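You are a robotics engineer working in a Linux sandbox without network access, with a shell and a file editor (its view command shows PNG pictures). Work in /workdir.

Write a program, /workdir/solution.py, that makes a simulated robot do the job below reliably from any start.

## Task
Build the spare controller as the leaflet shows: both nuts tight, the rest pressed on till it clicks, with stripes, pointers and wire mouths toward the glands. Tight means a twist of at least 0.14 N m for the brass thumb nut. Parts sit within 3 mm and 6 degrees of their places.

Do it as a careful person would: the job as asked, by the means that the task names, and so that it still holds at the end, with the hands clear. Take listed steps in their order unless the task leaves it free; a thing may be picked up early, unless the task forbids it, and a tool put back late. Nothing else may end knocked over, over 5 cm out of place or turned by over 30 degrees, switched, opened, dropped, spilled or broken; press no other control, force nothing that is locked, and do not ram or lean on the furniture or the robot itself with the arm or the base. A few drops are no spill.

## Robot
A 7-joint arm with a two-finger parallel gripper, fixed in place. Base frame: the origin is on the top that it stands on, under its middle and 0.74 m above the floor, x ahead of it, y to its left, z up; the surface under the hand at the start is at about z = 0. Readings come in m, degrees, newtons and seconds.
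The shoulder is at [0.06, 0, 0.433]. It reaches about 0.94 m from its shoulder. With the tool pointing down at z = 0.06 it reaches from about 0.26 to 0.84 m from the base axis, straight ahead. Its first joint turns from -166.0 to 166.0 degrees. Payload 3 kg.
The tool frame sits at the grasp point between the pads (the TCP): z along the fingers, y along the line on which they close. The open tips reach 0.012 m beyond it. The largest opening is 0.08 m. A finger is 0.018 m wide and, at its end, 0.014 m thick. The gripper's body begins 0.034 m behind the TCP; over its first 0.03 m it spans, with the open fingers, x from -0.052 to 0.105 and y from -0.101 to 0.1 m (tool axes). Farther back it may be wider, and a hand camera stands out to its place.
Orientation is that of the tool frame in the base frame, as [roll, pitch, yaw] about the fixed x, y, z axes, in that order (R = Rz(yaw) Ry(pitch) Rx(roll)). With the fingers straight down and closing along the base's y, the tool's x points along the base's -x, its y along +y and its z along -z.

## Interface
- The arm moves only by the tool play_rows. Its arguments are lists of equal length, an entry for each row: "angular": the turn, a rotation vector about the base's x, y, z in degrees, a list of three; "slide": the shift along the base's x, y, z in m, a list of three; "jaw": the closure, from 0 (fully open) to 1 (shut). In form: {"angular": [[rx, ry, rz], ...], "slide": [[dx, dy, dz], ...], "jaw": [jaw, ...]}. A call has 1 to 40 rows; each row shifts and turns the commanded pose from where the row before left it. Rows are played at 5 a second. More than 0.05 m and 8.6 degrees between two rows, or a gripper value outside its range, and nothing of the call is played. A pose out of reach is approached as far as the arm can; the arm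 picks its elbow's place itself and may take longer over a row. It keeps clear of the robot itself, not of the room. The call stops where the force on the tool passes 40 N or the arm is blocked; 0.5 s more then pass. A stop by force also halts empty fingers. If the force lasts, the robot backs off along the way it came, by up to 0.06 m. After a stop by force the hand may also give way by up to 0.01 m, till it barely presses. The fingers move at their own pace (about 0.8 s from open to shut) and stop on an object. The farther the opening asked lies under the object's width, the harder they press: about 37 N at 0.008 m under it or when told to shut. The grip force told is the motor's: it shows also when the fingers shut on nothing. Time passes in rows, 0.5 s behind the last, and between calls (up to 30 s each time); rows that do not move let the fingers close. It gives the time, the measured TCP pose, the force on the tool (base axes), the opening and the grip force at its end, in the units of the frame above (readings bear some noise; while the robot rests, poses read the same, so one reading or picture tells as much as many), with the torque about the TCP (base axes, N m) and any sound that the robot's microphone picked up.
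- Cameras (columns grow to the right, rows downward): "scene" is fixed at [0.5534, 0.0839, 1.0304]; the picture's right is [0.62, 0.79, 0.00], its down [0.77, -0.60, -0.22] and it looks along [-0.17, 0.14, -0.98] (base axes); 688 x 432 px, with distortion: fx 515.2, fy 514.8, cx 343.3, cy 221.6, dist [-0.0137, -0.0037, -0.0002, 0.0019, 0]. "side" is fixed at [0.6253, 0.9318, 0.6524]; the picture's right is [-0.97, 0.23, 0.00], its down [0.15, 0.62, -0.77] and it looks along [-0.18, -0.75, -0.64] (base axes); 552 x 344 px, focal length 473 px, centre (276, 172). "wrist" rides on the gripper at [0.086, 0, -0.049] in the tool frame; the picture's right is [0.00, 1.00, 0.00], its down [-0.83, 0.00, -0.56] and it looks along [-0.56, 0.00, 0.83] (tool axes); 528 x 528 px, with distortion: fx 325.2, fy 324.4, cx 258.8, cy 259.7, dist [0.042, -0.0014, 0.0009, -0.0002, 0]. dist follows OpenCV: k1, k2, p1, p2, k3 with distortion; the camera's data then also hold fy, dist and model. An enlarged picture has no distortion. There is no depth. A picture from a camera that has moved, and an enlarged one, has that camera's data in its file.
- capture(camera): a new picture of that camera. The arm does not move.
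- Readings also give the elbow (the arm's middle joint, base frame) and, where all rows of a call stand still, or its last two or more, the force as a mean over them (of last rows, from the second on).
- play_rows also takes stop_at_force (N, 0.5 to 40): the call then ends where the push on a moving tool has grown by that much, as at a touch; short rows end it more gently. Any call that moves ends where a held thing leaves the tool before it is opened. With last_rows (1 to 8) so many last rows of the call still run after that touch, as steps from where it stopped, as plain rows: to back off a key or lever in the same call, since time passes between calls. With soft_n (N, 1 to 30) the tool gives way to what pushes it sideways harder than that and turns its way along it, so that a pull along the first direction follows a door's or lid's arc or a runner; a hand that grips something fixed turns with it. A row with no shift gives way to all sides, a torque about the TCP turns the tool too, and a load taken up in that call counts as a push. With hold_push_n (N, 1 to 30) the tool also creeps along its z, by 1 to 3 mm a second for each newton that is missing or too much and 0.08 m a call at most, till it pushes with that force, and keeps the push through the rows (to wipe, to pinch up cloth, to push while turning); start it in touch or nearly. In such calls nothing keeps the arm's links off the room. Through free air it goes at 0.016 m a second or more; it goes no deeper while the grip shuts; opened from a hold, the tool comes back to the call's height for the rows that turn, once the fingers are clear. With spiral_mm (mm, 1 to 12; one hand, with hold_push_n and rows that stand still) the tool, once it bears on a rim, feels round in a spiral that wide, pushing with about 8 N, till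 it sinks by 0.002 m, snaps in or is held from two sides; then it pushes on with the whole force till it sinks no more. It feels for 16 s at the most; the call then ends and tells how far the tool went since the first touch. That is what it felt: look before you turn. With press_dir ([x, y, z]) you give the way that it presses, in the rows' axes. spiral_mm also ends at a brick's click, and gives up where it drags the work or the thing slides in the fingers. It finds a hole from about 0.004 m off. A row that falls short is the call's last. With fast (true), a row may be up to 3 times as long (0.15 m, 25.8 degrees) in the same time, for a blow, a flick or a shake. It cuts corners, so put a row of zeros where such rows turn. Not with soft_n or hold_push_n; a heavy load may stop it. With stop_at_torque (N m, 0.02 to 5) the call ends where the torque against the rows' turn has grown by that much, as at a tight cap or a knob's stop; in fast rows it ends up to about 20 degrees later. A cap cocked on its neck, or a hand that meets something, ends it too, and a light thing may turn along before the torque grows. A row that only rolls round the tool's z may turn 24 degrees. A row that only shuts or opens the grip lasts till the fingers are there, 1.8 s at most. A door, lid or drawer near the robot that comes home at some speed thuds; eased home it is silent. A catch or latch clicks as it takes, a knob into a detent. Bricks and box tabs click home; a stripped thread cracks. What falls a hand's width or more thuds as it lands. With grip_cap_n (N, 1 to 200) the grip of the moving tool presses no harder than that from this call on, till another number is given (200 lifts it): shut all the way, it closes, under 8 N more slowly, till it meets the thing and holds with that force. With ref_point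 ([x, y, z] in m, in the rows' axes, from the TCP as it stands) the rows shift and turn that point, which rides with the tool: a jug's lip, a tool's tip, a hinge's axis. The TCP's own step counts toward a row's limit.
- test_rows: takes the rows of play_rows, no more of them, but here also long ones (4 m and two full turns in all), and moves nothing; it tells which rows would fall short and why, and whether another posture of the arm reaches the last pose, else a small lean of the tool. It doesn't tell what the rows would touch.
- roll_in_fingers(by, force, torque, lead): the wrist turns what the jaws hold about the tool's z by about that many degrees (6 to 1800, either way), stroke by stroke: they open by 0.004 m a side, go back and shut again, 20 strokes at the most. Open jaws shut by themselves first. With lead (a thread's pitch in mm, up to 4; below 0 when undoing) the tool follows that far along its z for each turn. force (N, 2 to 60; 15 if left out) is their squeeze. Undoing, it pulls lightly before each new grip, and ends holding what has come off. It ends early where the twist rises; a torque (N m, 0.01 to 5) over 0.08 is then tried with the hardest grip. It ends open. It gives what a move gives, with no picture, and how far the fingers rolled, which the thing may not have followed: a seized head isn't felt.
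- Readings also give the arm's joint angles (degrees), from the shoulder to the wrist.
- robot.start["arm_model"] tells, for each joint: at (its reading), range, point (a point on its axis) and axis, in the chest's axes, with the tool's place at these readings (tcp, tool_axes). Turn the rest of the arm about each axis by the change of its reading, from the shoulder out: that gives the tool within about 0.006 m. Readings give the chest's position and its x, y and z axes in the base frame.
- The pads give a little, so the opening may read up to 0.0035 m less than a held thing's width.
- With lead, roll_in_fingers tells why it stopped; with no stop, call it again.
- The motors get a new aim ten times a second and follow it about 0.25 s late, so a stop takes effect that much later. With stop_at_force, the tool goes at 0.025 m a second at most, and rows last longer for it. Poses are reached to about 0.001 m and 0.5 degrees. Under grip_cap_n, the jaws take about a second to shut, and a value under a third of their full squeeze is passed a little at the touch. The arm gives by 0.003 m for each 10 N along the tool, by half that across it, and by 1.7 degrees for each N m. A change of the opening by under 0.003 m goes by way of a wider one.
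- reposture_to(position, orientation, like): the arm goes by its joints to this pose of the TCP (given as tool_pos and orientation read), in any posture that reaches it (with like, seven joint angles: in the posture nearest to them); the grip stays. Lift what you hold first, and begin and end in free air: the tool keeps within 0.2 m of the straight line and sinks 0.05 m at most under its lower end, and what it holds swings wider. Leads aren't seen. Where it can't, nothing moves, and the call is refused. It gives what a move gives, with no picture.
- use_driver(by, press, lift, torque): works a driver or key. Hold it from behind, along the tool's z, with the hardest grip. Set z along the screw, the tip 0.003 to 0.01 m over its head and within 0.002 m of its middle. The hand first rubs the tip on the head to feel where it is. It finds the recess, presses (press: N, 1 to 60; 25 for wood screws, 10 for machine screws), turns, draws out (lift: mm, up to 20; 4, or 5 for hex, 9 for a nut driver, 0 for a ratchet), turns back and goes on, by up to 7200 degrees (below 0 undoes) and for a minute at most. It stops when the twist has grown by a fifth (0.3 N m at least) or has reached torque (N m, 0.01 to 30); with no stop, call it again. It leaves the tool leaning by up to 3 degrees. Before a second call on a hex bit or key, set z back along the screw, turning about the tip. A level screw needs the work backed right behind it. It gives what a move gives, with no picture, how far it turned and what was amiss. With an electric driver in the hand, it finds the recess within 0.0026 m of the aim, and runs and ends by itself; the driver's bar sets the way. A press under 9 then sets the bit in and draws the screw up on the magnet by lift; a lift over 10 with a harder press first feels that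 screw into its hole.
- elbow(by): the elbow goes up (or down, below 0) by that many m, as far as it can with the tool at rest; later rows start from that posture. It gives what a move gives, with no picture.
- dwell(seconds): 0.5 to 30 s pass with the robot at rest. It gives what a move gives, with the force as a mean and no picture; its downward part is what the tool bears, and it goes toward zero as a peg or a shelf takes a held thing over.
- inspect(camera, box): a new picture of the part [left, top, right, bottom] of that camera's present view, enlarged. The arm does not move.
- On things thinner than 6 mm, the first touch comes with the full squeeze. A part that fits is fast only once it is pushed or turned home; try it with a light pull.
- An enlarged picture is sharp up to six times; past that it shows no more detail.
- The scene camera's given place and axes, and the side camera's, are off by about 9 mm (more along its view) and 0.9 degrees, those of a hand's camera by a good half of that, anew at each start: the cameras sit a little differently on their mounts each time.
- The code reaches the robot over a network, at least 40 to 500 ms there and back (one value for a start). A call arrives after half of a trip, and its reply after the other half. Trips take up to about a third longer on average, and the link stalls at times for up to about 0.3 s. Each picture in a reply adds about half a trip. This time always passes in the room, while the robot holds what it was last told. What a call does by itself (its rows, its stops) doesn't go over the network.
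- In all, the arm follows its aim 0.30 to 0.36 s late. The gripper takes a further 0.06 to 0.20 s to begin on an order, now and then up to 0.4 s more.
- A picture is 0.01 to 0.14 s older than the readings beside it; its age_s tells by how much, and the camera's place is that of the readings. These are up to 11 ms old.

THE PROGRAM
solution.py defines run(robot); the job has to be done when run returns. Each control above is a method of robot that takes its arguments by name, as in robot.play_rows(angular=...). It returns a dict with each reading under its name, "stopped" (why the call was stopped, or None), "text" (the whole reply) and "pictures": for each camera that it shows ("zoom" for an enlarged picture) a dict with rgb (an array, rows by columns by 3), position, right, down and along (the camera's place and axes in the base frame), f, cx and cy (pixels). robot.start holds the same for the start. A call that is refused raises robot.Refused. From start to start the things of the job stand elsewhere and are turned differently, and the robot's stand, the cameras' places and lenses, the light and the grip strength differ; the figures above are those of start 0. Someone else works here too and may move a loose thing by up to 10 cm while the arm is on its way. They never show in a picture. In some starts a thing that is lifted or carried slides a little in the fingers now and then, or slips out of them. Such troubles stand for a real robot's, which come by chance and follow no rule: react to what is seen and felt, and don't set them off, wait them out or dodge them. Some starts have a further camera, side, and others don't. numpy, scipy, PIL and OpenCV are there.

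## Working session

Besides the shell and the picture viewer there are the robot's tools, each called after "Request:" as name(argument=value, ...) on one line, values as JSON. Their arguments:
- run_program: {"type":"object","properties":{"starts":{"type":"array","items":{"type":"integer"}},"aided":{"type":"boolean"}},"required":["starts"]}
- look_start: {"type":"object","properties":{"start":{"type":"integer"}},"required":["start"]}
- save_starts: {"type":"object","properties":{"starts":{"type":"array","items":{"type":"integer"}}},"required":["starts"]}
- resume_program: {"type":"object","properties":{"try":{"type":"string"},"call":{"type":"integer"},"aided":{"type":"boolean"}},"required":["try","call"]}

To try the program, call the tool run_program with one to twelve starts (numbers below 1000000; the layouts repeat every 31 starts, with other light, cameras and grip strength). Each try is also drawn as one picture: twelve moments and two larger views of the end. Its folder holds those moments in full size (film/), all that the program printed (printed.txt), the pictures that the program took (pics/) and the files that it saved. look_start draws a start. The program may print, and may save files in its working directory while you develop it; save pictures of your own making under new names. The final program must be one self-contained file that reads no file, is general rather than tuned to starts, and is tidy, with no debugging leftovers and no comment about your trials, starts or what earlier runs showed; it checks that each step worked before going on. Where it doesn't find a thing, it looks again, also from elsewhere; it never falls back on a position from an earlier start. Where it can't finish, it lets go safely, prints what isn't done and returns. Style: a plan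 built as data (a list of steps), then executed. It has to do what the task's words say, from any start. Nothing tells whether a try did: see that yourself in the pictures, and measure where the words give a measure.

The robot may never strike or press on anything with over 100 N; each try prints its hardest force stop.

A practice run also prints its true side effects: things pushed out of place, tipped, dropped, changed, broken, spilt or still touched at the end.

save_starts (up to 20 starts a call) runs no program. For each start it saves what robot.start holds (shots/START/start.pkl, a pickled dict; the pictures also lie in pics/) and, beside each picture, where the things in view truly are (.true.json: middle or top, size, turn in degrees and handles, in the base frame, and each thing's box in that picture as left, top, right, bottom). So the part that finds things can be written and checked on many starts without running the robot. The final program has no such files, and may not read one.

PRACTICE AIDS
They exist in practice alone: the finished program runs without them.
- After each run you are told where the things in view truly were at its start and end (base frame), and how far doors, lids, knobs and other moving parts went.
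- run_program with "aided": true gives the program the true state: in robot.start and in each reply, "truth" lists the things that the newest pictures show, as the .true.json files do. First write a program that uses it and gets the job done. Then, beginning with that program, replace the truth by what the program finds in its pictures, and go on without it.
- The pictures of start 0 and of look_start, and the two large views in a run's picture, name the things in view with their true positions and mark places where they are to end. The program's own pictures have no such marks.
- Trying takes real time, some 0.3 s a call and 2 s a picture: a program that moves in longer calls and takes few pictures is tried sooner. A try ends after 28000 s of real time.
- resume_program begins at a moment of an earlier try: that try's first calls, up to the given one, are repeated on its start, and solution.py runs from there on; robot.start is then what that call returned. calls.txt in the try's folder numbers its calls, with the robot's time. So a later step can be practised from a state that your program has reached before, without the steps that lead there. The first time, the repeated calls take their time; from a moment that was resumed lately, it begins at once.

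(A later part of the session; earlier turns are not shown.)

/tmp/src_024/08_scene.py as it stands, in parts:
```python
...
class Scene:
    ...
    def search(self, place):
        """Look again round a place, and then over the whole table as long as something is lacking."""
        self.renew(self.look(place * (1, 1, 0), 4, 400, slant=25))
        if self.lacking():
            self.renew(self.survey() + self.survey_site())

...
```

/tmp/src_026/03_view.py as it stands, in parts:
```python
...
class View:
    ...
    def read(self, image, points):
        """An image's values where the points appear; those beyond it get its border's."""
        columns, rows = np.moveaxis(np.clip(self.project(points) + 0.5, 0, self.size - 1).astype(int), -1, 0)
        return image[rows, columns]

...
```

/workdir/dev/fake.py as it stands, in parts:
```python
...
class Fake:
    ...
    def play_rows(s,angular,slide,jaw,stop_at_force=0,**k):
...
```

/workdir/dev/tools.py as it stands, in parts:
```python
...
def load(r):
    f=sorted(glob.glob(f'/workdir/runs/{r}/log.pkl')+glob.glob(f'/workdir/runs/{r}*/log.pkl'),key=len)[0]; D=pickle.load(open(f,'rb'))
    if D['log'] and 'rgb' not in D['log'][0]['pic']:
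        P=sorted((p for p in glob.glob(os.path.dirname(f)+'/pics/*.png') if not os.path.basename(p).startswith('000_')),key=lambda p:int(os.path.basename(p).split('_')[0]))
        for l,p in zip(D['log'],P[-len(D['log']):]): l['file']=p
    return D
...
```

```bash
cd /workdir; for r in runs/026*; do echo $r $(grep 'pick 1 {.grip_cap_n.: 200' $r/full.txt | sed 's/.* g//' | sort -n | awk '$1>10' | awk '{a[NR]=$1} END{print a[1], a[int(NR/2)], a[NR]}'); done; grep -h -o "about [0-9]* N" -r start0 runs/*/printed.txt 2>/dev/null | sort | uniq -c; python3 - <<'E'
import pickle
d=pickle.load(open('/workdir/shots/3/start.pkl','rb')); print(d.keys()); print(d['text'][:1500])
E
```

```text
runs/026_start93 38.9 39.1 39.5
runs/026_start94 28.4 28.4 29.3
runs/026_start95 29.0 39.0 39.7
runs/026_start96 29.7 29.9 30.2
runs/026_start97 23.5 23.9 24.4
runs/026_start98 35.8 36.0 36.1
runs/026_start99 24.5 24.9 25.6
dict_keys(['stopped', 'text', 't', 'tool_pos', 'orientation', 'contact_force', 'ft_torque', 'gripper_width', 'grasp_force', 'joint angles', 'elbow', 'chest position', 'chest axes', 'pictures', 'arm_model'])
t: 0.0
tool_pos: [0.3006, 0.381, 0.292]
orientation: [180.0, 0.0, 180.0]
contact_force: [0.0, 0.5, -0.2]
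ft_torque: [0.01, 0.02, -0.02]
gripper_width: 0.08
grasp_force: 0.1
joint angles: [55.0, -3.5, 2.8, 146.0, 0.3, 37.5, 57.6]
elbow: [0.0946, 0.0544, 0.7508]
chest position: [-0.0001, 0.0, 0.433]
chest axes: [[1.0, -0.0004, 0.0], [0.0004, 1.0, 0.0], [0.0, 0.0, 1.0]]
```

```bash
cd /workdir; for r in runs/026*; do echo == $r; cut -c1-200 $r/printed.txt | head -40; done
```

```text
== runs/026_start93
[116 316] stock lacking [] 469 MB
[153 401] board onto the studs: the circuit board has slipped out of the fingers
[199 510] both nuts tight: the thumb nut has slipped out of the fingers
[390 1245] both nuts tight: the thumb nut isn't where it was expected
[756 2300] TIME LIMIT
[756 2300] end 197 pictures 2720 s real 237 s cpu 469 MB
== runs/026_start94
[118 312] stock lacking [] 470 MB
[204 801] both nuts tight: the nut isn't tight on the board
[223 924] both nuts tight: the nut isn't tight on the board
[247 1139] both nuts tight: the thumb nut isn't where it was expected
[267 1181] both nuts tight: the thumb nut wasn't caught by the fingers
[301 1267] both nuts tight: the arm can't get there
[303 1272] Not done: both nuts tight; check of the board; both capacitors; relay; fuse; two-way plug; three-way plug; four-way plug; both knobs; last check
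[303 1272] end 91 pictures 1473 s real 150 s cpu 470 MB
== runs/026_start95
[168 471] stock lacking ['thumb nut'] 487 MB
[205 572] board onto the studs: the circuit board wasn't caught by the fingers
[455 1749] enter capacitor False [ 1.   0.1  7.9 -0.3  0.  -0.8]
[464 1782] enter capacitor False [ 0.9  0.6  7.9  0.1 -0.1 -0.3]
[476 1826] enter capacitor False [ 2.1 -6.8  6.2  0.7 -0.6 -0.6]
[660 2304] TIME LIMIT
[660 2304] end 179 pictures 2666 s real 208 s cpu 487 MB
== runs/026_start96
[116 324] stock lacking [] 468 MB
[508 1747] three-way plug: the 3-way plug wasn't caught by the fingers
[521 1779] three-way plug: the 3-way plug wasn't caught by the fingers
[534 1811] three-way plug: the 3-way plug wasn't caught by the fingers
[549 1847] three-way plug: the 3-way plug wasn't caught by the fingers
[562 1881] three-way plug: the 3-way plug wasn't caught by the fingers
[564 1888] Not done: three-way plug; four-way plug; both knobs; last check
[564 1888] end 140 pictures 2245 s real 196 s cpu 468 MB
== runs/026_start97
[121 346] stock lacking [] 469 MB
[216 876] both nuts tight: the nut isn't tight on the board
[270 1352] both nuts tight: the nut isn't tight on the board
[382 1742] enter capacitor False [-1.3  9.2  5.4 -0.3  0.8 -2.5]
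[489 1990] fuse: the fuse has slipped out of the fingers
[571 2174] two-way plug: the 2-way plug has slipped out of the fingers
[623 2308] TIME LIMIT
[623 2308] end 171 pictures 2655 s real 197 s cpu 469 MB
== runs/026_start98
[114 319] stock lacking [] 469 MB
[206 788] both nuts tight: the thumb nut has slipped out of the fingers
[465 1434] both nuts tight: the thumb nut has slipped out of the fingers
[475 1458] both nuts tight: the thumb nut isn't where it was expected
[732 2078] both nuts tight: the thumb nut has slipped out of the fingers
[821 2304] TIME LIMIT
[821 2304] end 186 pictures 2471 s real 285 s cpu 469 MB
== runs/026_start99
[117 306] stock lacking [] 468 MB
[380 1356] relay: the relay isn't where it was expected
[401 1395] relay: the relay wasn't caught by the fingers
[408 1408] relay: the hand has no clear way
[441 1490] relay: the hand has no clear way
[800 2302] TIME LIMIT
[800 2302] end 204 pictures 2725 s real 247 s cpu 468 MB
```

```bash
cd /workdir; cat > solution.py <<'E'
import numpy as np
BORING=('t','tool_pos','orientation','contact_force','ft_torque','gripper_width','grasp_force','joint angles','elbow','chest position','chest axes','stops so far',"joints allow a turn about the tool's z of",'mean force')
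def run(robot):
    S={'r':robot.start}
    def nut():
        r=robot.capture(camera='wrist'); T=[t for t in r['truth'] if 'nut' in t['name'] and abs(t['centre'][0]-.624)<.01]
        return T and (T[0]['centre'][2],T[0]['yaw'],T[0]['tilt'])
    def show(w,r,look=True):
        S['r']=r; print(w,round(r['t']),*np.round(np.array(r['tool_pos'])*1000,1),'yaw',r['orientation'][2],'w',round(r['gripper_width']*1000,1),'g',r['grasp_force'],'F',*r['contact_force'],'T',r['ft_torque'][2],'J',*np.round(r['joint angles']).astype(int)[[2,6]],' | '.join(l[:40]+'..'+l[-30:] for l in r['text'].split('\n') if l.split(':')[0] not in BORING),nut() if look else '')
    def roll(by,step,w,cap,look=True,rest=0,**k):
        n=int(np.ceil(abs(by)/step)); r=robot.play_rows(angular=[[0,0,0]]+[[0,0,by/n]]*n+[[0,0,0]]*rest,slide=[[0,0,0]]*(n+1+rest),jaw=[1-w/80]*(n+1+rest),grip_cap_n=cap,**k); show(f'roll {by} {step} {cap} {k}',r,look); return r
    def back():
        by=(Y0-S['r']['orientation'][2]+20)%360-20; roll(by+.01,24,30,200,False,fast=True)
    d=.0415-S['r']['tool_pos'][2]; show('to',robot.play_rows(angular=[[0,0,0]]*3,slide=[[0,0,d/2]]*2+[[0,0,0]],jaw=[1-30/80]*3),False)
    roll(120,24,30,200,False,fast=True); Y0=S['r']['orientation'][2]
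    stops=0
    for i in range(12):
        r=roll(-288,24,0,20,i>5,fast=i%2==1,stop_at_torque=.17)
        stops+=bool(r['stopped'])
        back()
        if stops==3: break
    for cap,st,T in ((20,24,.22),(15,24,.17),(23,24,.26),(23,8,.17),(23,12,.2),(200,24,.2),(200,24,.45)):
        roll(-96,24,30,200,False,fast=True); roll(72,24,0,200,True,fast=True); roll(.1,1,30,200,False); back()
        roll(-144,st,0,cap,fast=True,stop_at_torque=T); roll(.1,1,30,200,False); back()
    print(nut())
E
```

```text
(no output)
```

Request:
resume_program(try="026_start94", call=189, aided=true)

```text
start 94: the program ran to its end; ended at 675 s after 96 calls; force stops 0; side effects: none; picture: runs/029_start94/film.png
truly, at the start (base frame, m): circuit board middle [0.683, 0.418, 0.013], turned -136.0 degrees; capacitor middle [0.325, -0.162, 0.011], turned 156.0 degrees; capacitor middle [0.211, 0.141, 0.011], turned 162.0 degrees; relay middle [0.402, 0.328, 0.009], turned 72.0 degrees; blade fuse middle [0.321, 0.136, 0.004], turned 90.0 degrees; two-way terminal plug middle [0.362, 0.24, 0.012], turned 147.0 degrees; three-way terminal plug middle [0.491, 0.213, 0.02], turned 40.0 degrees; four-way terminal plug middle [0.308, 0.311, 0.012], turned -9.0 degrees; control knob middle [0.5, 0.44, 0.009], turned 131.0 degrees; control knob middle [0.776, 0.296, 0.009], turned 142.0 degrees; brass thumb nut middle [0.695, 0.287, 0.01], turned -106.0 degrees; brass thumb nut middle [0.399, 0.199, 0.01], turned -126.0 degrees; short parts holder middle [0.424, 0.0, 0.007], turned -135.0 degrees; long parts holder middle [0.35, 0.046, 0.007], turned -135.0 degrees; pump casing middle [0.237, -0.216, 0.065], turned -135.0 degrees; leaflet middle [0.778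, 0.106, 0.133], turned -131.0 degrees
truly, at the end (base frame, m): circuit board middle [0.548, 0.216, 0.029], turned -135.0 degrees; capacitor middle [0.211, 0.141, 0.011], turned 162.0 degrees; relay middle [0.402, 0.328, 0.009], turned 72.0 degrees; blade fuse middle [0.321, 0.136, 0.004], turned 90.0 degrees; two-way terminal plug middle [0.362, 0.24, 0.012], turned 147.0 degrees; three-way terminal plug middle [0.362, 0.438, 0.012], turned 61.0 degrees; four-way terminal plug middle [0.308, 0.311, 0.012], turned -9.0 degrees; control knob middle [0.5, 0.44, 0.009], turned 131.0 degrees; control knob middle [0.776, 0.296, 0.009], turned 142.0 degrees; brass thumb nut middle [0.624, 0.241, 0.027], turned -110.0 degrees; brass thumb nut middle [0.399, 0.199, 0.01], turned -126.0 degrees; leaflet middle [0.778, 0.106, 0.133], turned -131.0 degrees; short parts holder middle [0.424, 0.0, 0.007], turned -135.0 degrees; long parts holder middle [0.35, 0.046, 0.007], turned -135.0 degrees
9 g 0.0 F 0.0 -0.3 0.3 T 0.01 J -8 -86  
roll 72 24 200 {'fast': True} 641 625.2 241.0 41.4 yaw -7.9 w 18.0 g 28.8 F -0.3 0.6 0.4 T -0.03 J 5 -142  (0.028, -27.0, 0)
roll 0.1 1 200 {} 643 625.3 240.8 41.3 yaw -7.8 w 30.2 g 0.0 F -0.8 0.2 -0.4 T -0.01 J 5 -142  
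roll 23.610000000000003 24 200 {'fast': True} 644 624.8 240.3 41.1 yaw 15.9 w 30.2 g 0.1 F -0.9 0.0 0.3 T -0.01 J 9 -160  
roll -144 12 23 {'fast': True, 'stop_at_torque': 0.2} 647 624.3 240.6 40.9 yaw -93.6 w 17.9 g 22.7 F -0.6 -0.1 0.2 T 0.0 J -9 -74 stopped in row 12: the torque grew by th..d pose is now the measured one (0.027, -103.0, 0)
roll 0.1 1 200 {} 649 624.3 239.7 41.2 yaw -93.4 w 30.0 g 0.0 F -0.3 0.4 0.9 T 0.01 J -9 -74  
roll 109.21 24 200 {'fast': True} 651 624.1 240.4 41.3 yaw 16.3 w 30.0 g 0.0 F 0.2 -0.1 -0.4 T -0.03 J 9 -160  
roll -96 24 200 {'fast': True} 652 624.3 240.3 41.6 yaw -80.1 w 30.0 g 0.1 F -0.4 0.7 -0.2 T -0.03 J -6 -84  
roll 72 24 200 {'fast': True} 654 625.1 241.0 42.0 yaw -7.5 w 18.2 g 29.0 F 3.5 2.6 0.3 T 0.0 J 5 -141  (0.028, -30.0, 0)
roll 0.1 1 200 {} 656 624.7 240.1 40.8 yaw -7.6 w 29.8 g 0.0 F 0.4 0.0 -0.6 T 0.0 J 5 -141  
roll 23.41 24 200 {'fast': True} 657 624.1 240.3 41.6 yaw 15.7 w 29.8 g 0.0 F -1.2 0.1 -0.3 T -0.04 J 10 -159  
roll -144 24 200 {'fast': True, 'stop_at_torque': 0.2} 659 625.1 239.7 40.7 yaw -68.5 w 18.1 g 28.6 F 0.6 -1.1 0.4 T 0.03 J -5 -93 stopped in row 7: the torque grew by the..d pose is now the measured one (0.027, -110.0, 0)
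roll 0.1 1 200 {} 661 625.2 240.7 40.8 yaw -68.2 w 29.9 g 0.1 F 0.0 -0.1 -0.1 T -0.01 J -4 -93  
roll 84.01 24 200 {'fast': True} 663 624.6 240.5 41.8 yaw 16.2 w 29.9 g 0.2 F 0.2 0.6 0.9 T -0.01 J 10 -159  
roll -96 24 200 {'fast': True} 664 625.0 241.4 41.2 yaw -80.5 w 29.9 g 0.1 F -0.8 -0.4 0.4 T 0.0 J -6 -83  
roll 72 24 200 {'fast': True} 666 624.8 241.3 40.9 yaw -8.1 w 18.0 g 29.1 F 0.2 0.4 -0.4 T 0.01 J 6 -140  (0.028, -55.0, 0)
roll 0.1 1 200 {} 668 624.9 241.0 40.8 yaw -8.1 w 29.7 g 0.0 F 0.1 0.0 0.1 T 0.01 J 6 -140  
roll 23.91 24 200 {'fast': True} 669 624.3 240.5 40.6 yaw 16.1 w 29.7 g 0.1 F 0.3 -0.3 -0.8 T -0.01 J 11 -159  
roll -144 24 200 {'fast': True, 'stop_at_torque': 0.45} 671 624.3 240.8 41.2 yaw -128.2 w 18.0 g 29.0 F -3.6 0.3 1.3 T 0.23 J -14 -46  (0.027, -110.0, 0)
roll 0.1 1 200 {} 673 624.9 240.6 41.3 yaw -128.0 w 29.7 g 0.1 F -0.7 0.0 0.4 T -0.01 J -14 -46  
roll 143.81 24 200 {'fast': True} 675 624.6 240.6 41.3 yaw 16.4 w 29.7 g 0.0 F 0.8 -0.1 0.8 T 0.02 J 11 -159  
(0.027, -110.0, 0)
```

```bash
cd /workdir; cut -c1-230 runs/029_start94/printed.txt | grep -v 'roll 0.1' | sed 's/the torque grew.*one//; s/stop_at_torque/T/; s/.fast.: //'
```

```text
to 481 625.7 241.0 41.6 yaw -104.6 w 29.7 g 0.1 F -0.2 0.0 -0.4 T 0.01 J -9 -62  
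roll 120 24 200 {True} 483 625.6 242.0 41.2 yaw 15.8 w 29.7 g 0.0 F 0.2 0.0 1.0 T 0.03 J 11 -158  
roll -288 24 20 {False, 'T': 0.17} 487 624.5 242.2 40.2 yaw 87.3 w 18.0 g 17.1 F -1.3 2.0 0.3 T 0.03 J -35 81  
roll 288.51 24 200 {True} 490 624.7 241.3 41.4 yaw 16.2 w 30.0 g 0.0 F 0.3 0.2 0.1 T 0.02 J 11 -159  
roll -288 24 20 {True, 'T': 0.17} 495 624.4 242.6 40.9 yaw 87.7 w 18.2 g 16.7 F -1.3 2.5 -0.4 T 0.0 J -35 81  
roll 288.11 24 200 {True} 498 624.9 241.0 41.4 yaw 16.3 w 30.8 g 0.2 F -0.8 -0.7 -0.1 T 0.04 J 11 -159  
roll -288 24 20 {False, 'T': 0.17} 502 624.4 241.7 41.2 yaw 87.7 w 18.0 g 19.2 F -3.9 0.4 -0.4 T 0.03 J -36 80  
roll 288.11 24 200 {True} 506 624.7 241.6 41.6 yaw 16.2 w 30.1 g 0.0 F 0.0 0.3 0.2 T 0.0 J 11 -160  
roll -288 24 20 {True, 'T': 0.17} 510 624.4 241.5 41.5 yaw 87.8 w 18.1 g 19.0 F -4.7 -0.2 0.4 T -0.02 J -35 80  
roll 288.01 24 200 {True} 514 624.9 241.0 41.4 yaw 15.9 w 29.9 g 0.0 F 0.1 -0.7 -1.1 T -0.01 J 10 -160  
roll -288 24 20 {False, 'T': 0.17} 518 624.2 241.4 40.7 yaw 87.6 w 18.0 g 16.4 F -3.3 0.4 -1.0 T 0.01 J -36 80  
roll 288.21 24 200 {True} 522 625.4 240.6 41.5 yaw 16.3 w 30.3 g 0.0 F 0.3 0.1 -0.3 T -0.01 J 10 -160  
roll -288 24 20 {True, 'T': 0.17} 526 624.6 241.6 40.7 yaw 87.8 w 18.2 g 19.0 F -2.5 -0.3 0.3 T 0.02 J -36 81  
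roll 288.01 24 200 {True} 530 625.3 241.4 41.2 yaw 16.1 w 30.1 g 0.0 F -0.9 0.6 -0.3 T 0.03 J 10 -160  
roll -288 24 20 {False, 'T': 0.17} 534 624.3 241.7 40.6 yaw 88.0 w 18.0 g 18.6 F -3.9 0.1 0.7 T 0.0 J -36 80  (0.028, 71.0, 0)
roll 287.81 24 200 {True} 538 625.1 241.1 41.0 yaw 16.1 w 30.0 g 0.1 F -0.3 -0.2 -0.3 T -0.01 J 9 -161  
roll -288 24 20 {True, 'T': 0.17} 542 624.3 241.5 41.6 yaw 87.6 w 17.9 g 17.1 F -4.9 -2.8 -0.5 T 0.09 J -36 80  (0.027, -101.0, 0)
roll 288.21 24 200 {True} 546 625.3 240.9 41.2 yaw 16.4 w 30.3 g 0.0 F -0.1 0.5 -0.6 T 0.04 J 8 -162  
roll -288 24 20 {False, 'T': 0.17} 552 624.3 241.0 41.6 yaw 88.0 w 18.2 g 15.7 F -4.1 -1.1 1.1 T 0.11 J -36 80  (0.027, -103.0, 0)
roll 287.81 24 200 {True} 556 625.0 242.1 41.1 yaw 16.2 w 30.1 g 0.1 F -0.4 0.7 -0.6 T 0.0 J 9 -161  
roll -288 24 20 {True, 'T': 0.17} 562 624.4 241.2 41.3 yaw 87.8 w 18.2 g 15.7 F -2.8 -1.8 0.4 T 0.13 J -36 80  (0.027, -105.0, 0)
roll 288.01 24 200 {True} 566 625.2 241.9 41.3 yaw 16.0 w 30.3 g 0.0 F -0.6 0.1 0.0 T 0.0 J 9 -161  
roll -288 24 20 {False, 'T': 0.17} 572 624.4 241.9 41.5 yaw 87.9 w 18.0 g 16.0 F -2.5 -1.8 0.7 T 0.11 J -36 80  (0.027, -106.0, 0)
roll 287.90999999999997 24 200 {True} 576 625.4 240.7 41.2 yaw 15.7 w 29.8 g 0.1 F 0.7 -0.1 -0.6 T -0.01 J 8 -162  
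roll -288 24 20 {True, 'T': 0.17} 582 624.3 242.2 41.5 yaw 87.5 w 18.3 g 15.8 F -3.6 -1.7 0.5 T 0.08 J -36 81  (0.027, -107.0, 0)
roll 288.31 24 200 {True} 586 624.9 241.0 41.2 yaw 16.4 w 30.1 g 0.0 F 0.1 -0.6 0.4 T 0.0 J 8 -163  
roll -96 24 200 {True} 588 625.5 241.6 41.4 yaw -80.3 w 30.1 g 0.1 F -0.4 0.0 -0.7 T 0.0 J -8 -86  
roll 72 24 200 {True} 589 624.0 241.1 41.2 yaw -8.2 w 17.6 g 29.3 F -4.3 -1.7 2.1 T 0.01 J 4 -143  (0.028, -54.0, 0)
roll 23.91 24 200 {True} 592 625.2 241.3 41.7 yaw 15.8 w 29.7 g 0.1 F -0.4 -0.3 0.4 T -0.05 J 8 -161  
roll -144 24 20 {True, 'T': 0.22} 596 624.9 241.8 41.3 yaw -128.1 w 18.3 g 16.1 F -2.8 1.4 -0.5 T 0.09 J -16 -47  (0.027, -101.0, 0)
roll 144.01 24 200 {True} 600 625.5 241.7 41.7 yaw 16.5 w 30.6 g 0.0 F 0.7 0.4 0.3 T -0.01 J 8 -162  
roll -96 24 200 {True} 602 625.7 241.0 42.2 yaw -80.2 w 30.6 g 0.0 F 0.5 -1.2 -0.5 T 0.0 J -8 -85  
roll 72 24 200 {True} 603 624.9 241.3 41.9 yaw -8.1 w 17.7 g 29.0 F -1.4 -1.5 0.5 T -0.01 J 4 -143  (0.028, -29.0, 0)
roll 23.81 24 200 {True} 606 625.7 241.3 41.8 yaw 15.9 w 30.0 g 0.0 F 0.2 0.1 -1.0 T -0.01 J 8 -162  
roll -144 24 15 {True, 'T': 0.17} 609 625.0 242.0 41.4 yaw -128.2 w 18.7 g 15.6 F -2.1 2.1 1.0 T 0.09 J -16 -47  (0.027, -97.0, 0)
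roll 144.01 24 200 {True} 613 625.2 240.6 41.6 yaw 16.2 w 30.3 g 0.1 F 0.2 -0.1 0.4 T 0.01 J 9 -162  
roll -96 24 200 {True} 615 625.4 241.6 41.6 yaw -80.0 w 30.3 g 0.0 F -0.5 0.0 -0.1 T -0.02 J -9 -86  
roll 72 24 200 {True} 617 624.0 241.2 41.6 yaw -8.3 w 17.8 g 29.5 F -4.6 -1.5 1.8 T -0.02 J 4 -142  (0.028, -25.0, 0)
roll 23.610000000000003 24 200 {True} 620 625.4 241.7 41.4 yaw 15.8 w 29.7 g 0.1 F -0.6 -0.6 -0.6 T 0.0 J 8 -161  
roll -144 24 23 {True, 'T': 0.26} 622 625.2 242.0 41.4 yaw -128.1 w 18.3 g 22.3 F -3.1 0.9 0.9 T 0.12 J -16 -47  (0.027, -104.0, 0)
roll 144.01 24 200 {True} 626 624.9 241.9 41.4 yaw 16.2 w 30.2 g 0.0 F -0.4 -1.4 0.2 T 0.01 J 9 -161  
roll -96 24 200 {True} 628 625.6 241.1 41.3 yaw -80.7 w 30.2 g 0.0 F -1.4 -0.4 0.8 T -0.04 J -8 -85  
roll 72 24 200 {True} 630 625.0 241.2 41.3 yaw -8.2 w 17.8 g 28.8 F -0.6 -1.1 0.9 T -0.04 J 4 -142  (0.028, -54.0, 0)
roll 23.91 24 200 {True} 632 625.4 240.9 41.7 yaw 15.8 w 29.8 g 0.1 F -0.5 0.1 -0.9 T -0.02 J 9 -161  
roll -144 8 23 {True, 'T': 0.17} 635 625.3 240.4 41.5 yaw -30.5 w 18.2 g 23.1 F 0.1 -1.1 0.1 T 0.02 J 1 -124 stopped in row 8:  (0.027, -100.0, 0)
roll 46.10999999999999 24 200 {True} 638 624.9 240.8 41.3 yaw 16.4 w 29.9 g 0.0 F -1.2 0.8 0.9 T -0.01 J 9 -161  
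roll -96 24 200 {True} 639 624.8 240.4 41.5 yaw -80.1 w 29.9 g 0.0 F 0.0 -0.3 0.3 T 0.01 J -8 -86  
roll 72 24 200 {True} 641 625.2 241.0 41.4 yaw -7.9 w 18.0 g 28.8 F -0.3 0.6 0.4 T -0.03 J 5 -142  (0.028, -27.0, 0)
roll 23.610000000000003 24 200 {True} 644 624.8 240.3 41.1 yaw 15.9 w 30.2 g 0.1 F -0.9 0.0 0.3 T -0.01 J 9 -160  
roll -144 12 23 {True, 'T': 0.2} 647 624.3 240.6 40.9 yaw -93.6 w 17.9 g 22.7 F -0.6 -0.1 0.2 T 0.0 J -9 -74 stopped in row 12:  (0.027, -103.0, 0)
roll 109.21 24 200 {True} 651 624.1 240.4 41.3 yaw 16.3 w 30.0 g 0.0 F 0.2 -0.1 -0.4 T -0.03 J 9 -160  
roll -96 24 200 {True} 652 624.3 240.3 41.6 yaw -80.1 w 30.0 g 0.1 F -0.4 0.7 -0.2 T -0.03 J -6 -84  
roll 72 24 200 {True} 654 625.1 241.0 42.0 yaw -7.5 w 18.2 g 29.0 F 3.5 2.6 0.3 T 0.0 J 5 -141  (0.028, -30.0, 0)
roll 23.41 24 200 {True} 657 624.1 240.3 41.6 yaw 15.7 w 29.8 g 0.0 F -1.2 0.1 -0.3 T -0.04 J 10 -159  
roll -144 24 200 {True, 'T': 0.2} 659 625.1 239.7 40.7 yaw -68.5 w 18.1 g 28.6 F 0.6 -1.1 0.4 T 0.03 J -5 -93 stopped in row 7:  (0.027, -110.0, 0)
roll 84.01 24 200 {True} 663 624.6 240.5 41.8 yaw 16.2 w 29.9 g 0.2 F 0.2 0.6 0.9 T -0.01 J 10 -159  
roll -96 24 200 {True} 664 625.0 241.4 41.2 yaw -80.5 w 29.9 g 0.1 F -0.8 -0.4 0.4 T 0.0 J -6 -83  
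roll 72 24 200 {True} 666 624.8 241.3 40.9 yaw -8.1 w 18.0 g 29.1 F 0.2 0.4 -0.4 T 0.01 J 6 -140  (0.028, -55.0, 0)
roll 23.91 24 200 {True} 669 624.3 240.5 40.6 yaw 16.1 w 29.7 g 0.1 F 0.3 -0.3 -0.8 T -0.01 J 11 -159  
roll -144 24 200 {True, 'T': 0.45} 671 624.3 240.8 41.2 yaw -128.2 w 18.0 g 29.0 F -3.6 0.3 1.3 T 0.23 J -14 -46  (0.027, -110.0, 0)
roll 143.81 24 200 {True} 675 624.6 240.6 41.3 yaw 16.4 w 29.7 g 0.0 F 0.8 -0.1 0.8 T 0.02 J 11 -159  
(0.027, -110.0, 0)
```

```bash
cd /workdir; awk '$1>=245 && $1<=303 || $1==">>"' runs/026_start94/full.txt | sed -n '/^24[5-9] /,$p' | cut -c1-330 | sed -e 's/mean force: \[[^]]*\]//' -e 's/ T\[.*//' -e 's/ F\[[^]]*\]//'
```

```text
245 1138 pick/go 15  [401.3 198.8  83.5] t0 w33.7  ## J[26, 28, 0, 151, -16, 1, 20]
246 1139 pick 1 {'grip_cap_n': 200} [401.3 198.7  83.5] t0 w30.3  ## J[26, 28, 0, 151, -16, 1, 20]
>> confirm thumb nut [-0.  0.  0. -0. -0. -0.] 0.0 1.94 err [ 57.7 -16.1   0.3] yaw 0 tilt 0/70
>> both nuts tight: the thumb nut isn't where it was expected
248 1141 study/go 4  [400.8 198.5 155.5] t0 w30.3  ## J[18, 13, 10, 156, -11, 11, 16]
249 1143 study/go 6  [415.3 296.  194.1] t0 w30.3  ## J[29, 13, 10, 145, -6, 23, 44]
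>> study brass [399. 198.  15.] None sup None
251 1146 recover/go 7  [383.  288.9 318.7] t0 w30.3  ## J[30, -10, 12, 148, 2, 42, 70]
253 1149 recover/go 11  [384.5 102.5 318.1] t0 w30.3  ## J[27, -27, -10, 164, -7, 43, -8]
255 1154 recover/go 20  [487.6 232.6 316.5] t0 w30.3  ## J[48, -1, -19, 138, 0, 43, -121]
257 1157 study/go 7  [402.9 213.6 164. ] t0 w30.3  ## J[48, 12, -13, 154, 12, 14, -157]
259 1160 study/go 12  [273.1 303.  175.9] t20 w30.3  ## J[54, 11, 1, 148, -3, 42, -182]
261 1165 study/go 17  [326.9 105.6 177.5] t20 w30.3  ## J[33, 0, -14, 166, 28, 32, -158]
>> study brass [337. 214.   4.] thumb nut [341. 213.   9.] t70 err [-0.4 -1.  -0.4] yaw 0 tilt 70/70 like 1.78 sup 0.34
>> grasp thumb nut [341. 213.   9.] 13.5 lean -25 w 19 bite 4.4 spare 4.0 
263 1173 pick/go 24  [328.3 215.8  79.6] t45 w30.3  ## J[120, 62, -36, 161, 26, -25, -90]
264 1174 pick 1 {'grip_cap_n': 200} [328.3 215.7  79.5] t45 w26.6  ## J[120, 62, -36, 161, 26, -25, -90]
>> confirm thumb nut [-0.  -0.1  0.   0.   0.   0.1] 0.35 1.99 err [-0.4 -1.2 -0.4] yaw 0 tilt 70/70
266 1178 pick/come_down 9 {'stop_at_force': 5} [328.2 215.6  50.1] t45 w26.6  ## J[123, 71, -40, 159, 10, -25, -70]
>> settled [ 0.04  0.22  1.13 -0.05  0.18  0.09]
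267 1181 pick 16 {'stop_at_force': 4} [328.4 215.7  43.7] t45 w26.6  ## J[124, 73, -40, 158, 6, -25, -66]
>> both nuts tight: the thumb nut wasn't caught by the fingers
268 1183 study/go 6  [329.1 214.5 160.4] t45 w26.6  ## J[136, 53, -60, 172, 0, -18, -77]
269 1189 study/go 21  [406.7 212.5 198.6] t0 w26.6  ## J[43, 6, -11, 155, 3, 20, -151]
270 1190 study/go 3  [406.7 212.5 198.6] t0 w26.6  ## J[43, 6, -11, 155, 3, 20, -151]
271 1191 study/go 3  [406.7 212.5 198.6] t0 w26.6  ## J[43, 6, -11, 155, 3, 20, -151]
272 1194 study/go 12  [276.6 301.8 211.9] t20 w26.6  ## J[52, 5, 3, 148, -3, 47, -183]
273 1196 study/go 3  [276.7 301.8 211.9] t20 w26.6  ## J[52, 5, 3, 148, -3, 47, -183]
274 1197 study/go 3  [276.7 301.8 211.9] t20 w26.6  ## J[52, 5, 3, 148, -3, 47, -183]
275 1204 study/go 29  [326.6 185.4 247. ] t20 w26.6  ## J[39, -16, 7, 174, 66, 7, -79]
276 1205 study/go 3  [326.6 185.4 247. ] t20 w26.6  ## J[39, -16, 7, 174, 66, 7, -79]
277 1206 study/go 3  [326.6 185.4 247. ] t20 w26.6  ## J[39, -16, 7, 174, 66, 7, -79]
278 1209 study/go 7  [441.  167.  212.3] t20 w26.6  ## J[29, 4, -5, 153, 54, 23, -117]
279 1210 study/go 3  [440.9 167.1 212.4] t20 w26.6  ## J[29, 4, -5, 153, 54, 23, -117]
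280 1211 study/go 3  [440.9 167.1 212.4] t20 w26.6  ## J[29, 4, -5, 153, 54, 23, -117]
281 1218 study/go 29  [241.9 257.9 212.2] t20 w26.6  ## J[45, -4, 14, 160, -14, 42, -199]
282 1219 study/go 3  [242.  257.9 212.1] t20 w26.6  ## J[45, -4, 14, 160, -14, 42, -199]
283 1220 study/go 3  [242.  257.9 212.2] t20 w26.6  ## J[45, -4, 14, 160, -14, 42, -199]
284 1224 study/go 16  [386.9 312.9 212.1] t20 w26.6  ## J[34, 14, 6, 135, 16, 47, -152]
285 1226 study/go 3  [386.8 312.9 212.1] t20 w26.6  ## J[34, 14, 6, 135, 16, 47, -152]
286 1227 study/go 3  [386.8 312.9 212.2] t20 w26.6  ## J[34, 14, 6, 135, 16, 47, -152]
287 1232 study/go 21  [264.1 276.  218.9] t0 w26.6  ## J[43, -7, 12, 166, 4, 21, -9]
288 1234 study/go 3  [264.1 276.  218.9] t0 w26.6  ## J[43, -7, 12, 166, 4, 21, -9]
289 1235 study/go 3  [264.1 276.  218.9] t0 w26.6  ## J[43, -7, 12, 166, 4, 21, -9]
290 1237 study/go 8  [404.3 135.5 216.8] t0 w26.6  ## J[28, -3, -7, 162, -1, 21, -8]
291 1238 study/go 3  [404.3 135.6 216.8] t0 w26.6  ## J[28, -3, -7, 162, -1, 21, -8]
292 1240 study/go 3  [404.3 135.6 216.8] t0 w26.6  ## J[28, -3, -7, 162, -1, 21, -8]
293 1243 study/go 11  [284.8 245.1 197.8] t0 w26.6  ## J[34, -4, 14, 168, 3, 15, 75]
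295 1245 study/go 7  [434.8 247.6 217.9] t0 w26.6  ## J[25, 7, 8, 147, -2, 26, 95]
297 1254 study/go 38  [387.  114.3 212.4] t20 w26.6  ## J[8, 1, 9, 153, 8, 45, -169]
>> study brass [341. 213.  15.] thumb nut [340. 213.   9.] t70 err [-0.6 -1.1 -0.5] yaw 0 tilt 70/70 like 1.81 sup 0.3
>> grasp thumb nut [340. 213.   9.] 18.2 lean 55 w 19 bite 7.3 spare 6.0 
299 1264 pick/go 31  [330.5 216.2 101.4] t15 w26.6  ## J[63, 28, -6, 160, 43, -17, 30]
300 1265 pick/go 3  [330.5 216.2 101.4] t15 w26.6  ## J[63, 28, -6, 160, 43, -17, 30]
301 1267 pick/go 3  [330.5 216.2 101.4] t15 w26.6  ## J[63, 28, -6, 160, 43, -17, 30]
>> both nuts tight: the arm can't get there
302 1270 withdraw/go 12  [360.9 235.  354.8] t0 w26.6  ## J[71, -27, -34, 154, -19, 51, 20]
303 1272 withdraw/go reposture_to  [360.  235.4 330.1] t0 w26.6  ## J[36, -20, 3, 157, 1, 44, 4]
>> Not done: both nuts tight; check of the board; both capacitors; relay; fuse; two-way plug; three-way plug; four-way plug; both knobs; last check
>> end 91 pictures 1473 s real 150 s cpu 470 MB
```

```bash
cd /workdir; python3 - <<'E'
import re,glob
for f in sorted(glob.glob('runs/026*/full.txt')):
    print(f); k=0
    L=open(f).read().split('\n'); prev=False
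    for i,l in enumerate(L):
        m=re.search(r'J\[([^]]*)\]',l)
        if not m: continue
        J=list(map(int,m.group(1).split(',')))
        bad=abs(J[4])>80 or abs(J[2])>45
        if bad and (not prev or 'repost' in l) or prev and not bad: print('  ','BAD' if bad else 'ok ',re.sub(r' F\[.*##','',l).split(' T[')[0][:150])
        prev=bad
    print('  repostures',sum('reposture' in l for l in L),'refused',sum('REFUSED' in l for l in L))
E
```

```text
runs/026_start93/full.txt
  repostures 38 refused 0
runs/026_start94/full.txt
   BAD 1 5 survey/go 20  [  41.1 -425.2  394.7] t38 J[-21, -38, -54, 148, -71, 77, -30]
   ok  2 8 survey/go reposture_to  [  41.4 -425.9  394.4] t38 J[-81, -21, -1, 151, -50, 51, -43]
   BAD 66 180 study/go 25  [ 423.4 -175.1  208.7] t0 J[23, 5, -47, 156, 10, 21, 57]
   ok  67 182 study/go reposture_to  [ 423.6 -175.8  209. ] t0 J[-22, 3, -4, 156, 1, 21, 63]
   BAD 268 1183 study/go 6  [329.1 214.5 160.4] t45 J[136, 53, -60, 172, 0, -18, -77]
   ok  269 1189 study/go 21  [406.7 212.5 198.6] t0 J[43, 6, -11, 155, 3, 20, -151]
  repostures 17 refused 0
runs/026_start95/full.txt
   BAD 64 189 study/go 20  [265.6 311.7 201.4] t20 J[44, 3, 21, 159, 86, 7, -110]
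   ok  66 200 study/go 19  [752.  118.2 201.3] t20 J[22, 41, -16, 98, 45, 37, -85]
   BAD 135 392 survey_site/go 29  [195.7 261.5 361.3] t20 J[19, -42, 47, 155, 18, 74, -44]
   ok  136 394 survey_site/go reposture_to  [194.9 261.7 362.4] t20 J[68, -29, -1, 156, -8, 72, -19]
   BAD 364 1494 go 35  [379.8 312.7 117. ] t18 J[114, 48, -52, 139, 51, 26, 72]
   ok  365 1496 go reposture_to  [379.6 312.6 116.9] t18 J[85, 30, -33, 142, -6, 16, 113]
   BAD 372 1521 go 34  [380.1 312.5 118.3] t19 J[116, 50, -53, 139, 55, 28, 67]
   ok  373 1523 go reposture_to  [379.3 312.6 117.1] t18 J[84, 30, -32, 143, -8, 16, 112]
   BAD 442 1704 restudy/go 4  [336.1 218.1 178.6] t0 J[-15, 6, 48, 164, -19, 14, -38]
   ok  443 1707 restudy/go 12  [593.6 321.7 204.3] t20 J[15, 29, 13, 123, -30, 9, 24]
  repostures 39 refused 0
runs/026_start96/full.txt
   BAD 20 51 survey_site/go 30  [207.2 267.5 363.1] t20 J[9, -40, 50, 152, 25, 79, -23]
   ok  21 54 survey_site/go reposture_to  [206.3 266.6 365.3] t20 J[62, -26, -1, 153, 0, 73, 2]
   BAD 194 531 sits/go 21  [488.7 378.9 202.2] t20 J[-11, 41, 50, 116, -18, 46, -102]
   ok  195 534 sits/go reposture_to  [488.7 379.  202.1] t20 J[36, 28, 1, 115, 24, 48, -131]
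   BAD 321 1257 go 24  [337.  245.8  97.2] t40 J[115, 55, -53, 135, 30, 51, -56]
   ok  323 1262 swivel/come_down 17 {'stop_at_force': 5} [337.2 246.3  36.2] t40 J[109, 62, -45, 130, 35, 47, -56]
   BAD 329 1277 restudy/go 4  [336.7 266.4 177.1] t0 J[107, 15, -54, 156, 39, 20, -74]
   ok  330 1281 restudy/go 11  [634.7 383.8 207.7] t20 J[54, 46, -31, 90, 51, 60, -120]
  repostures 32 refused 0
runs/026_start97/full.txt
   BAD 19 47 survey_site/go 31  [152.6 266.3 365.4] t20 J[24, -46, 49, 156, 23, 79, -41]
   ok  20 50 survey_site/go reposture_to  [150.9 266.1 364.4] t20 J[72, -31, 2, 157, -5, 74, -14]
   BAD 99 298 study/go 33  [393.6 150.5 210.7] t20 J[43, 7, 3, 158, 91, -14, -47]
   BAD 107 318 study/go reposture_to  [216.2 136.5 155.8] t5 J[33, 8, 17, 163, 158, -5, -149]
   BAD 109 320 study/go reposture_to  [216.3 136.5 155.8] t5 J[33, 8, 18, 164, 153, -4, -142]
   BAD 111 322 study/go reposture_to  [216.3 136.5 156. ] t5 J[33, 8, 18, 164, 153, -4, -142]
   ok  112 328 study/go 23  [258.9 253.8 175.5] t20 J[29, 4, 19, 160, 26, 33, -156]
   BAD 165 462 go 27  [360.8 285.8 105.4] t0 J[103, 40, -46, 142, 75, 28, 81]
   ok  172 478 let_go 3  [360.3 285.7 105.5] t0 J[102, 39, -45, 143, 74, 27, 82]
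   BAD 173 479 sits/go 3  [360.5 285.3 156.6] t0 J[112, 31, -57, 147, 62, 29, 90]
   ok  175 487 sits/go reposture_to  [381.8 215.1 201.5] t0 J[34, 3, -1, 158, 0, 19, 34]
   BAD 320 1566 go 20  [286.5 242.4 201. ] t20 J[22, -3, 33, 165, 88, 13, -120]
   BAD 321 1568 go reposture_to  [287.  243.4 199.9] t20 J[37, -2, 18, 165, 88, 12, -121]
   ok  323 1579 pick/go 23  [448.8 181.6  77.6] t2 J[51, 34, -16, 140, 59, 10, 29]
   BAD 583 2202 study/go 25  [394.4 130.1 209.9] t20 J[36, -2, -7, 162, 82, 10, -111]
   ok  585 2207 study/go 7  [374.6 193.7 183.4] t20 J[38, 5, -3, 158, 74, 18, -126]
  repostures 37 refused 0
runs/026_start98/full.txt
  repostures 36 refused 0
runs/026_start99/full.txt
   BAD 420 1439 study/go 25  [382.4  -6.5 172.8] t20 J[15, 3, -12, 164, 83, 17, -138]
   ok  422 1444 study/go 5  [465.6  35.1 182.8] t20 J[18, 9, -9, 153, 72, 18, -121]
  repostures 46 refused 0
```

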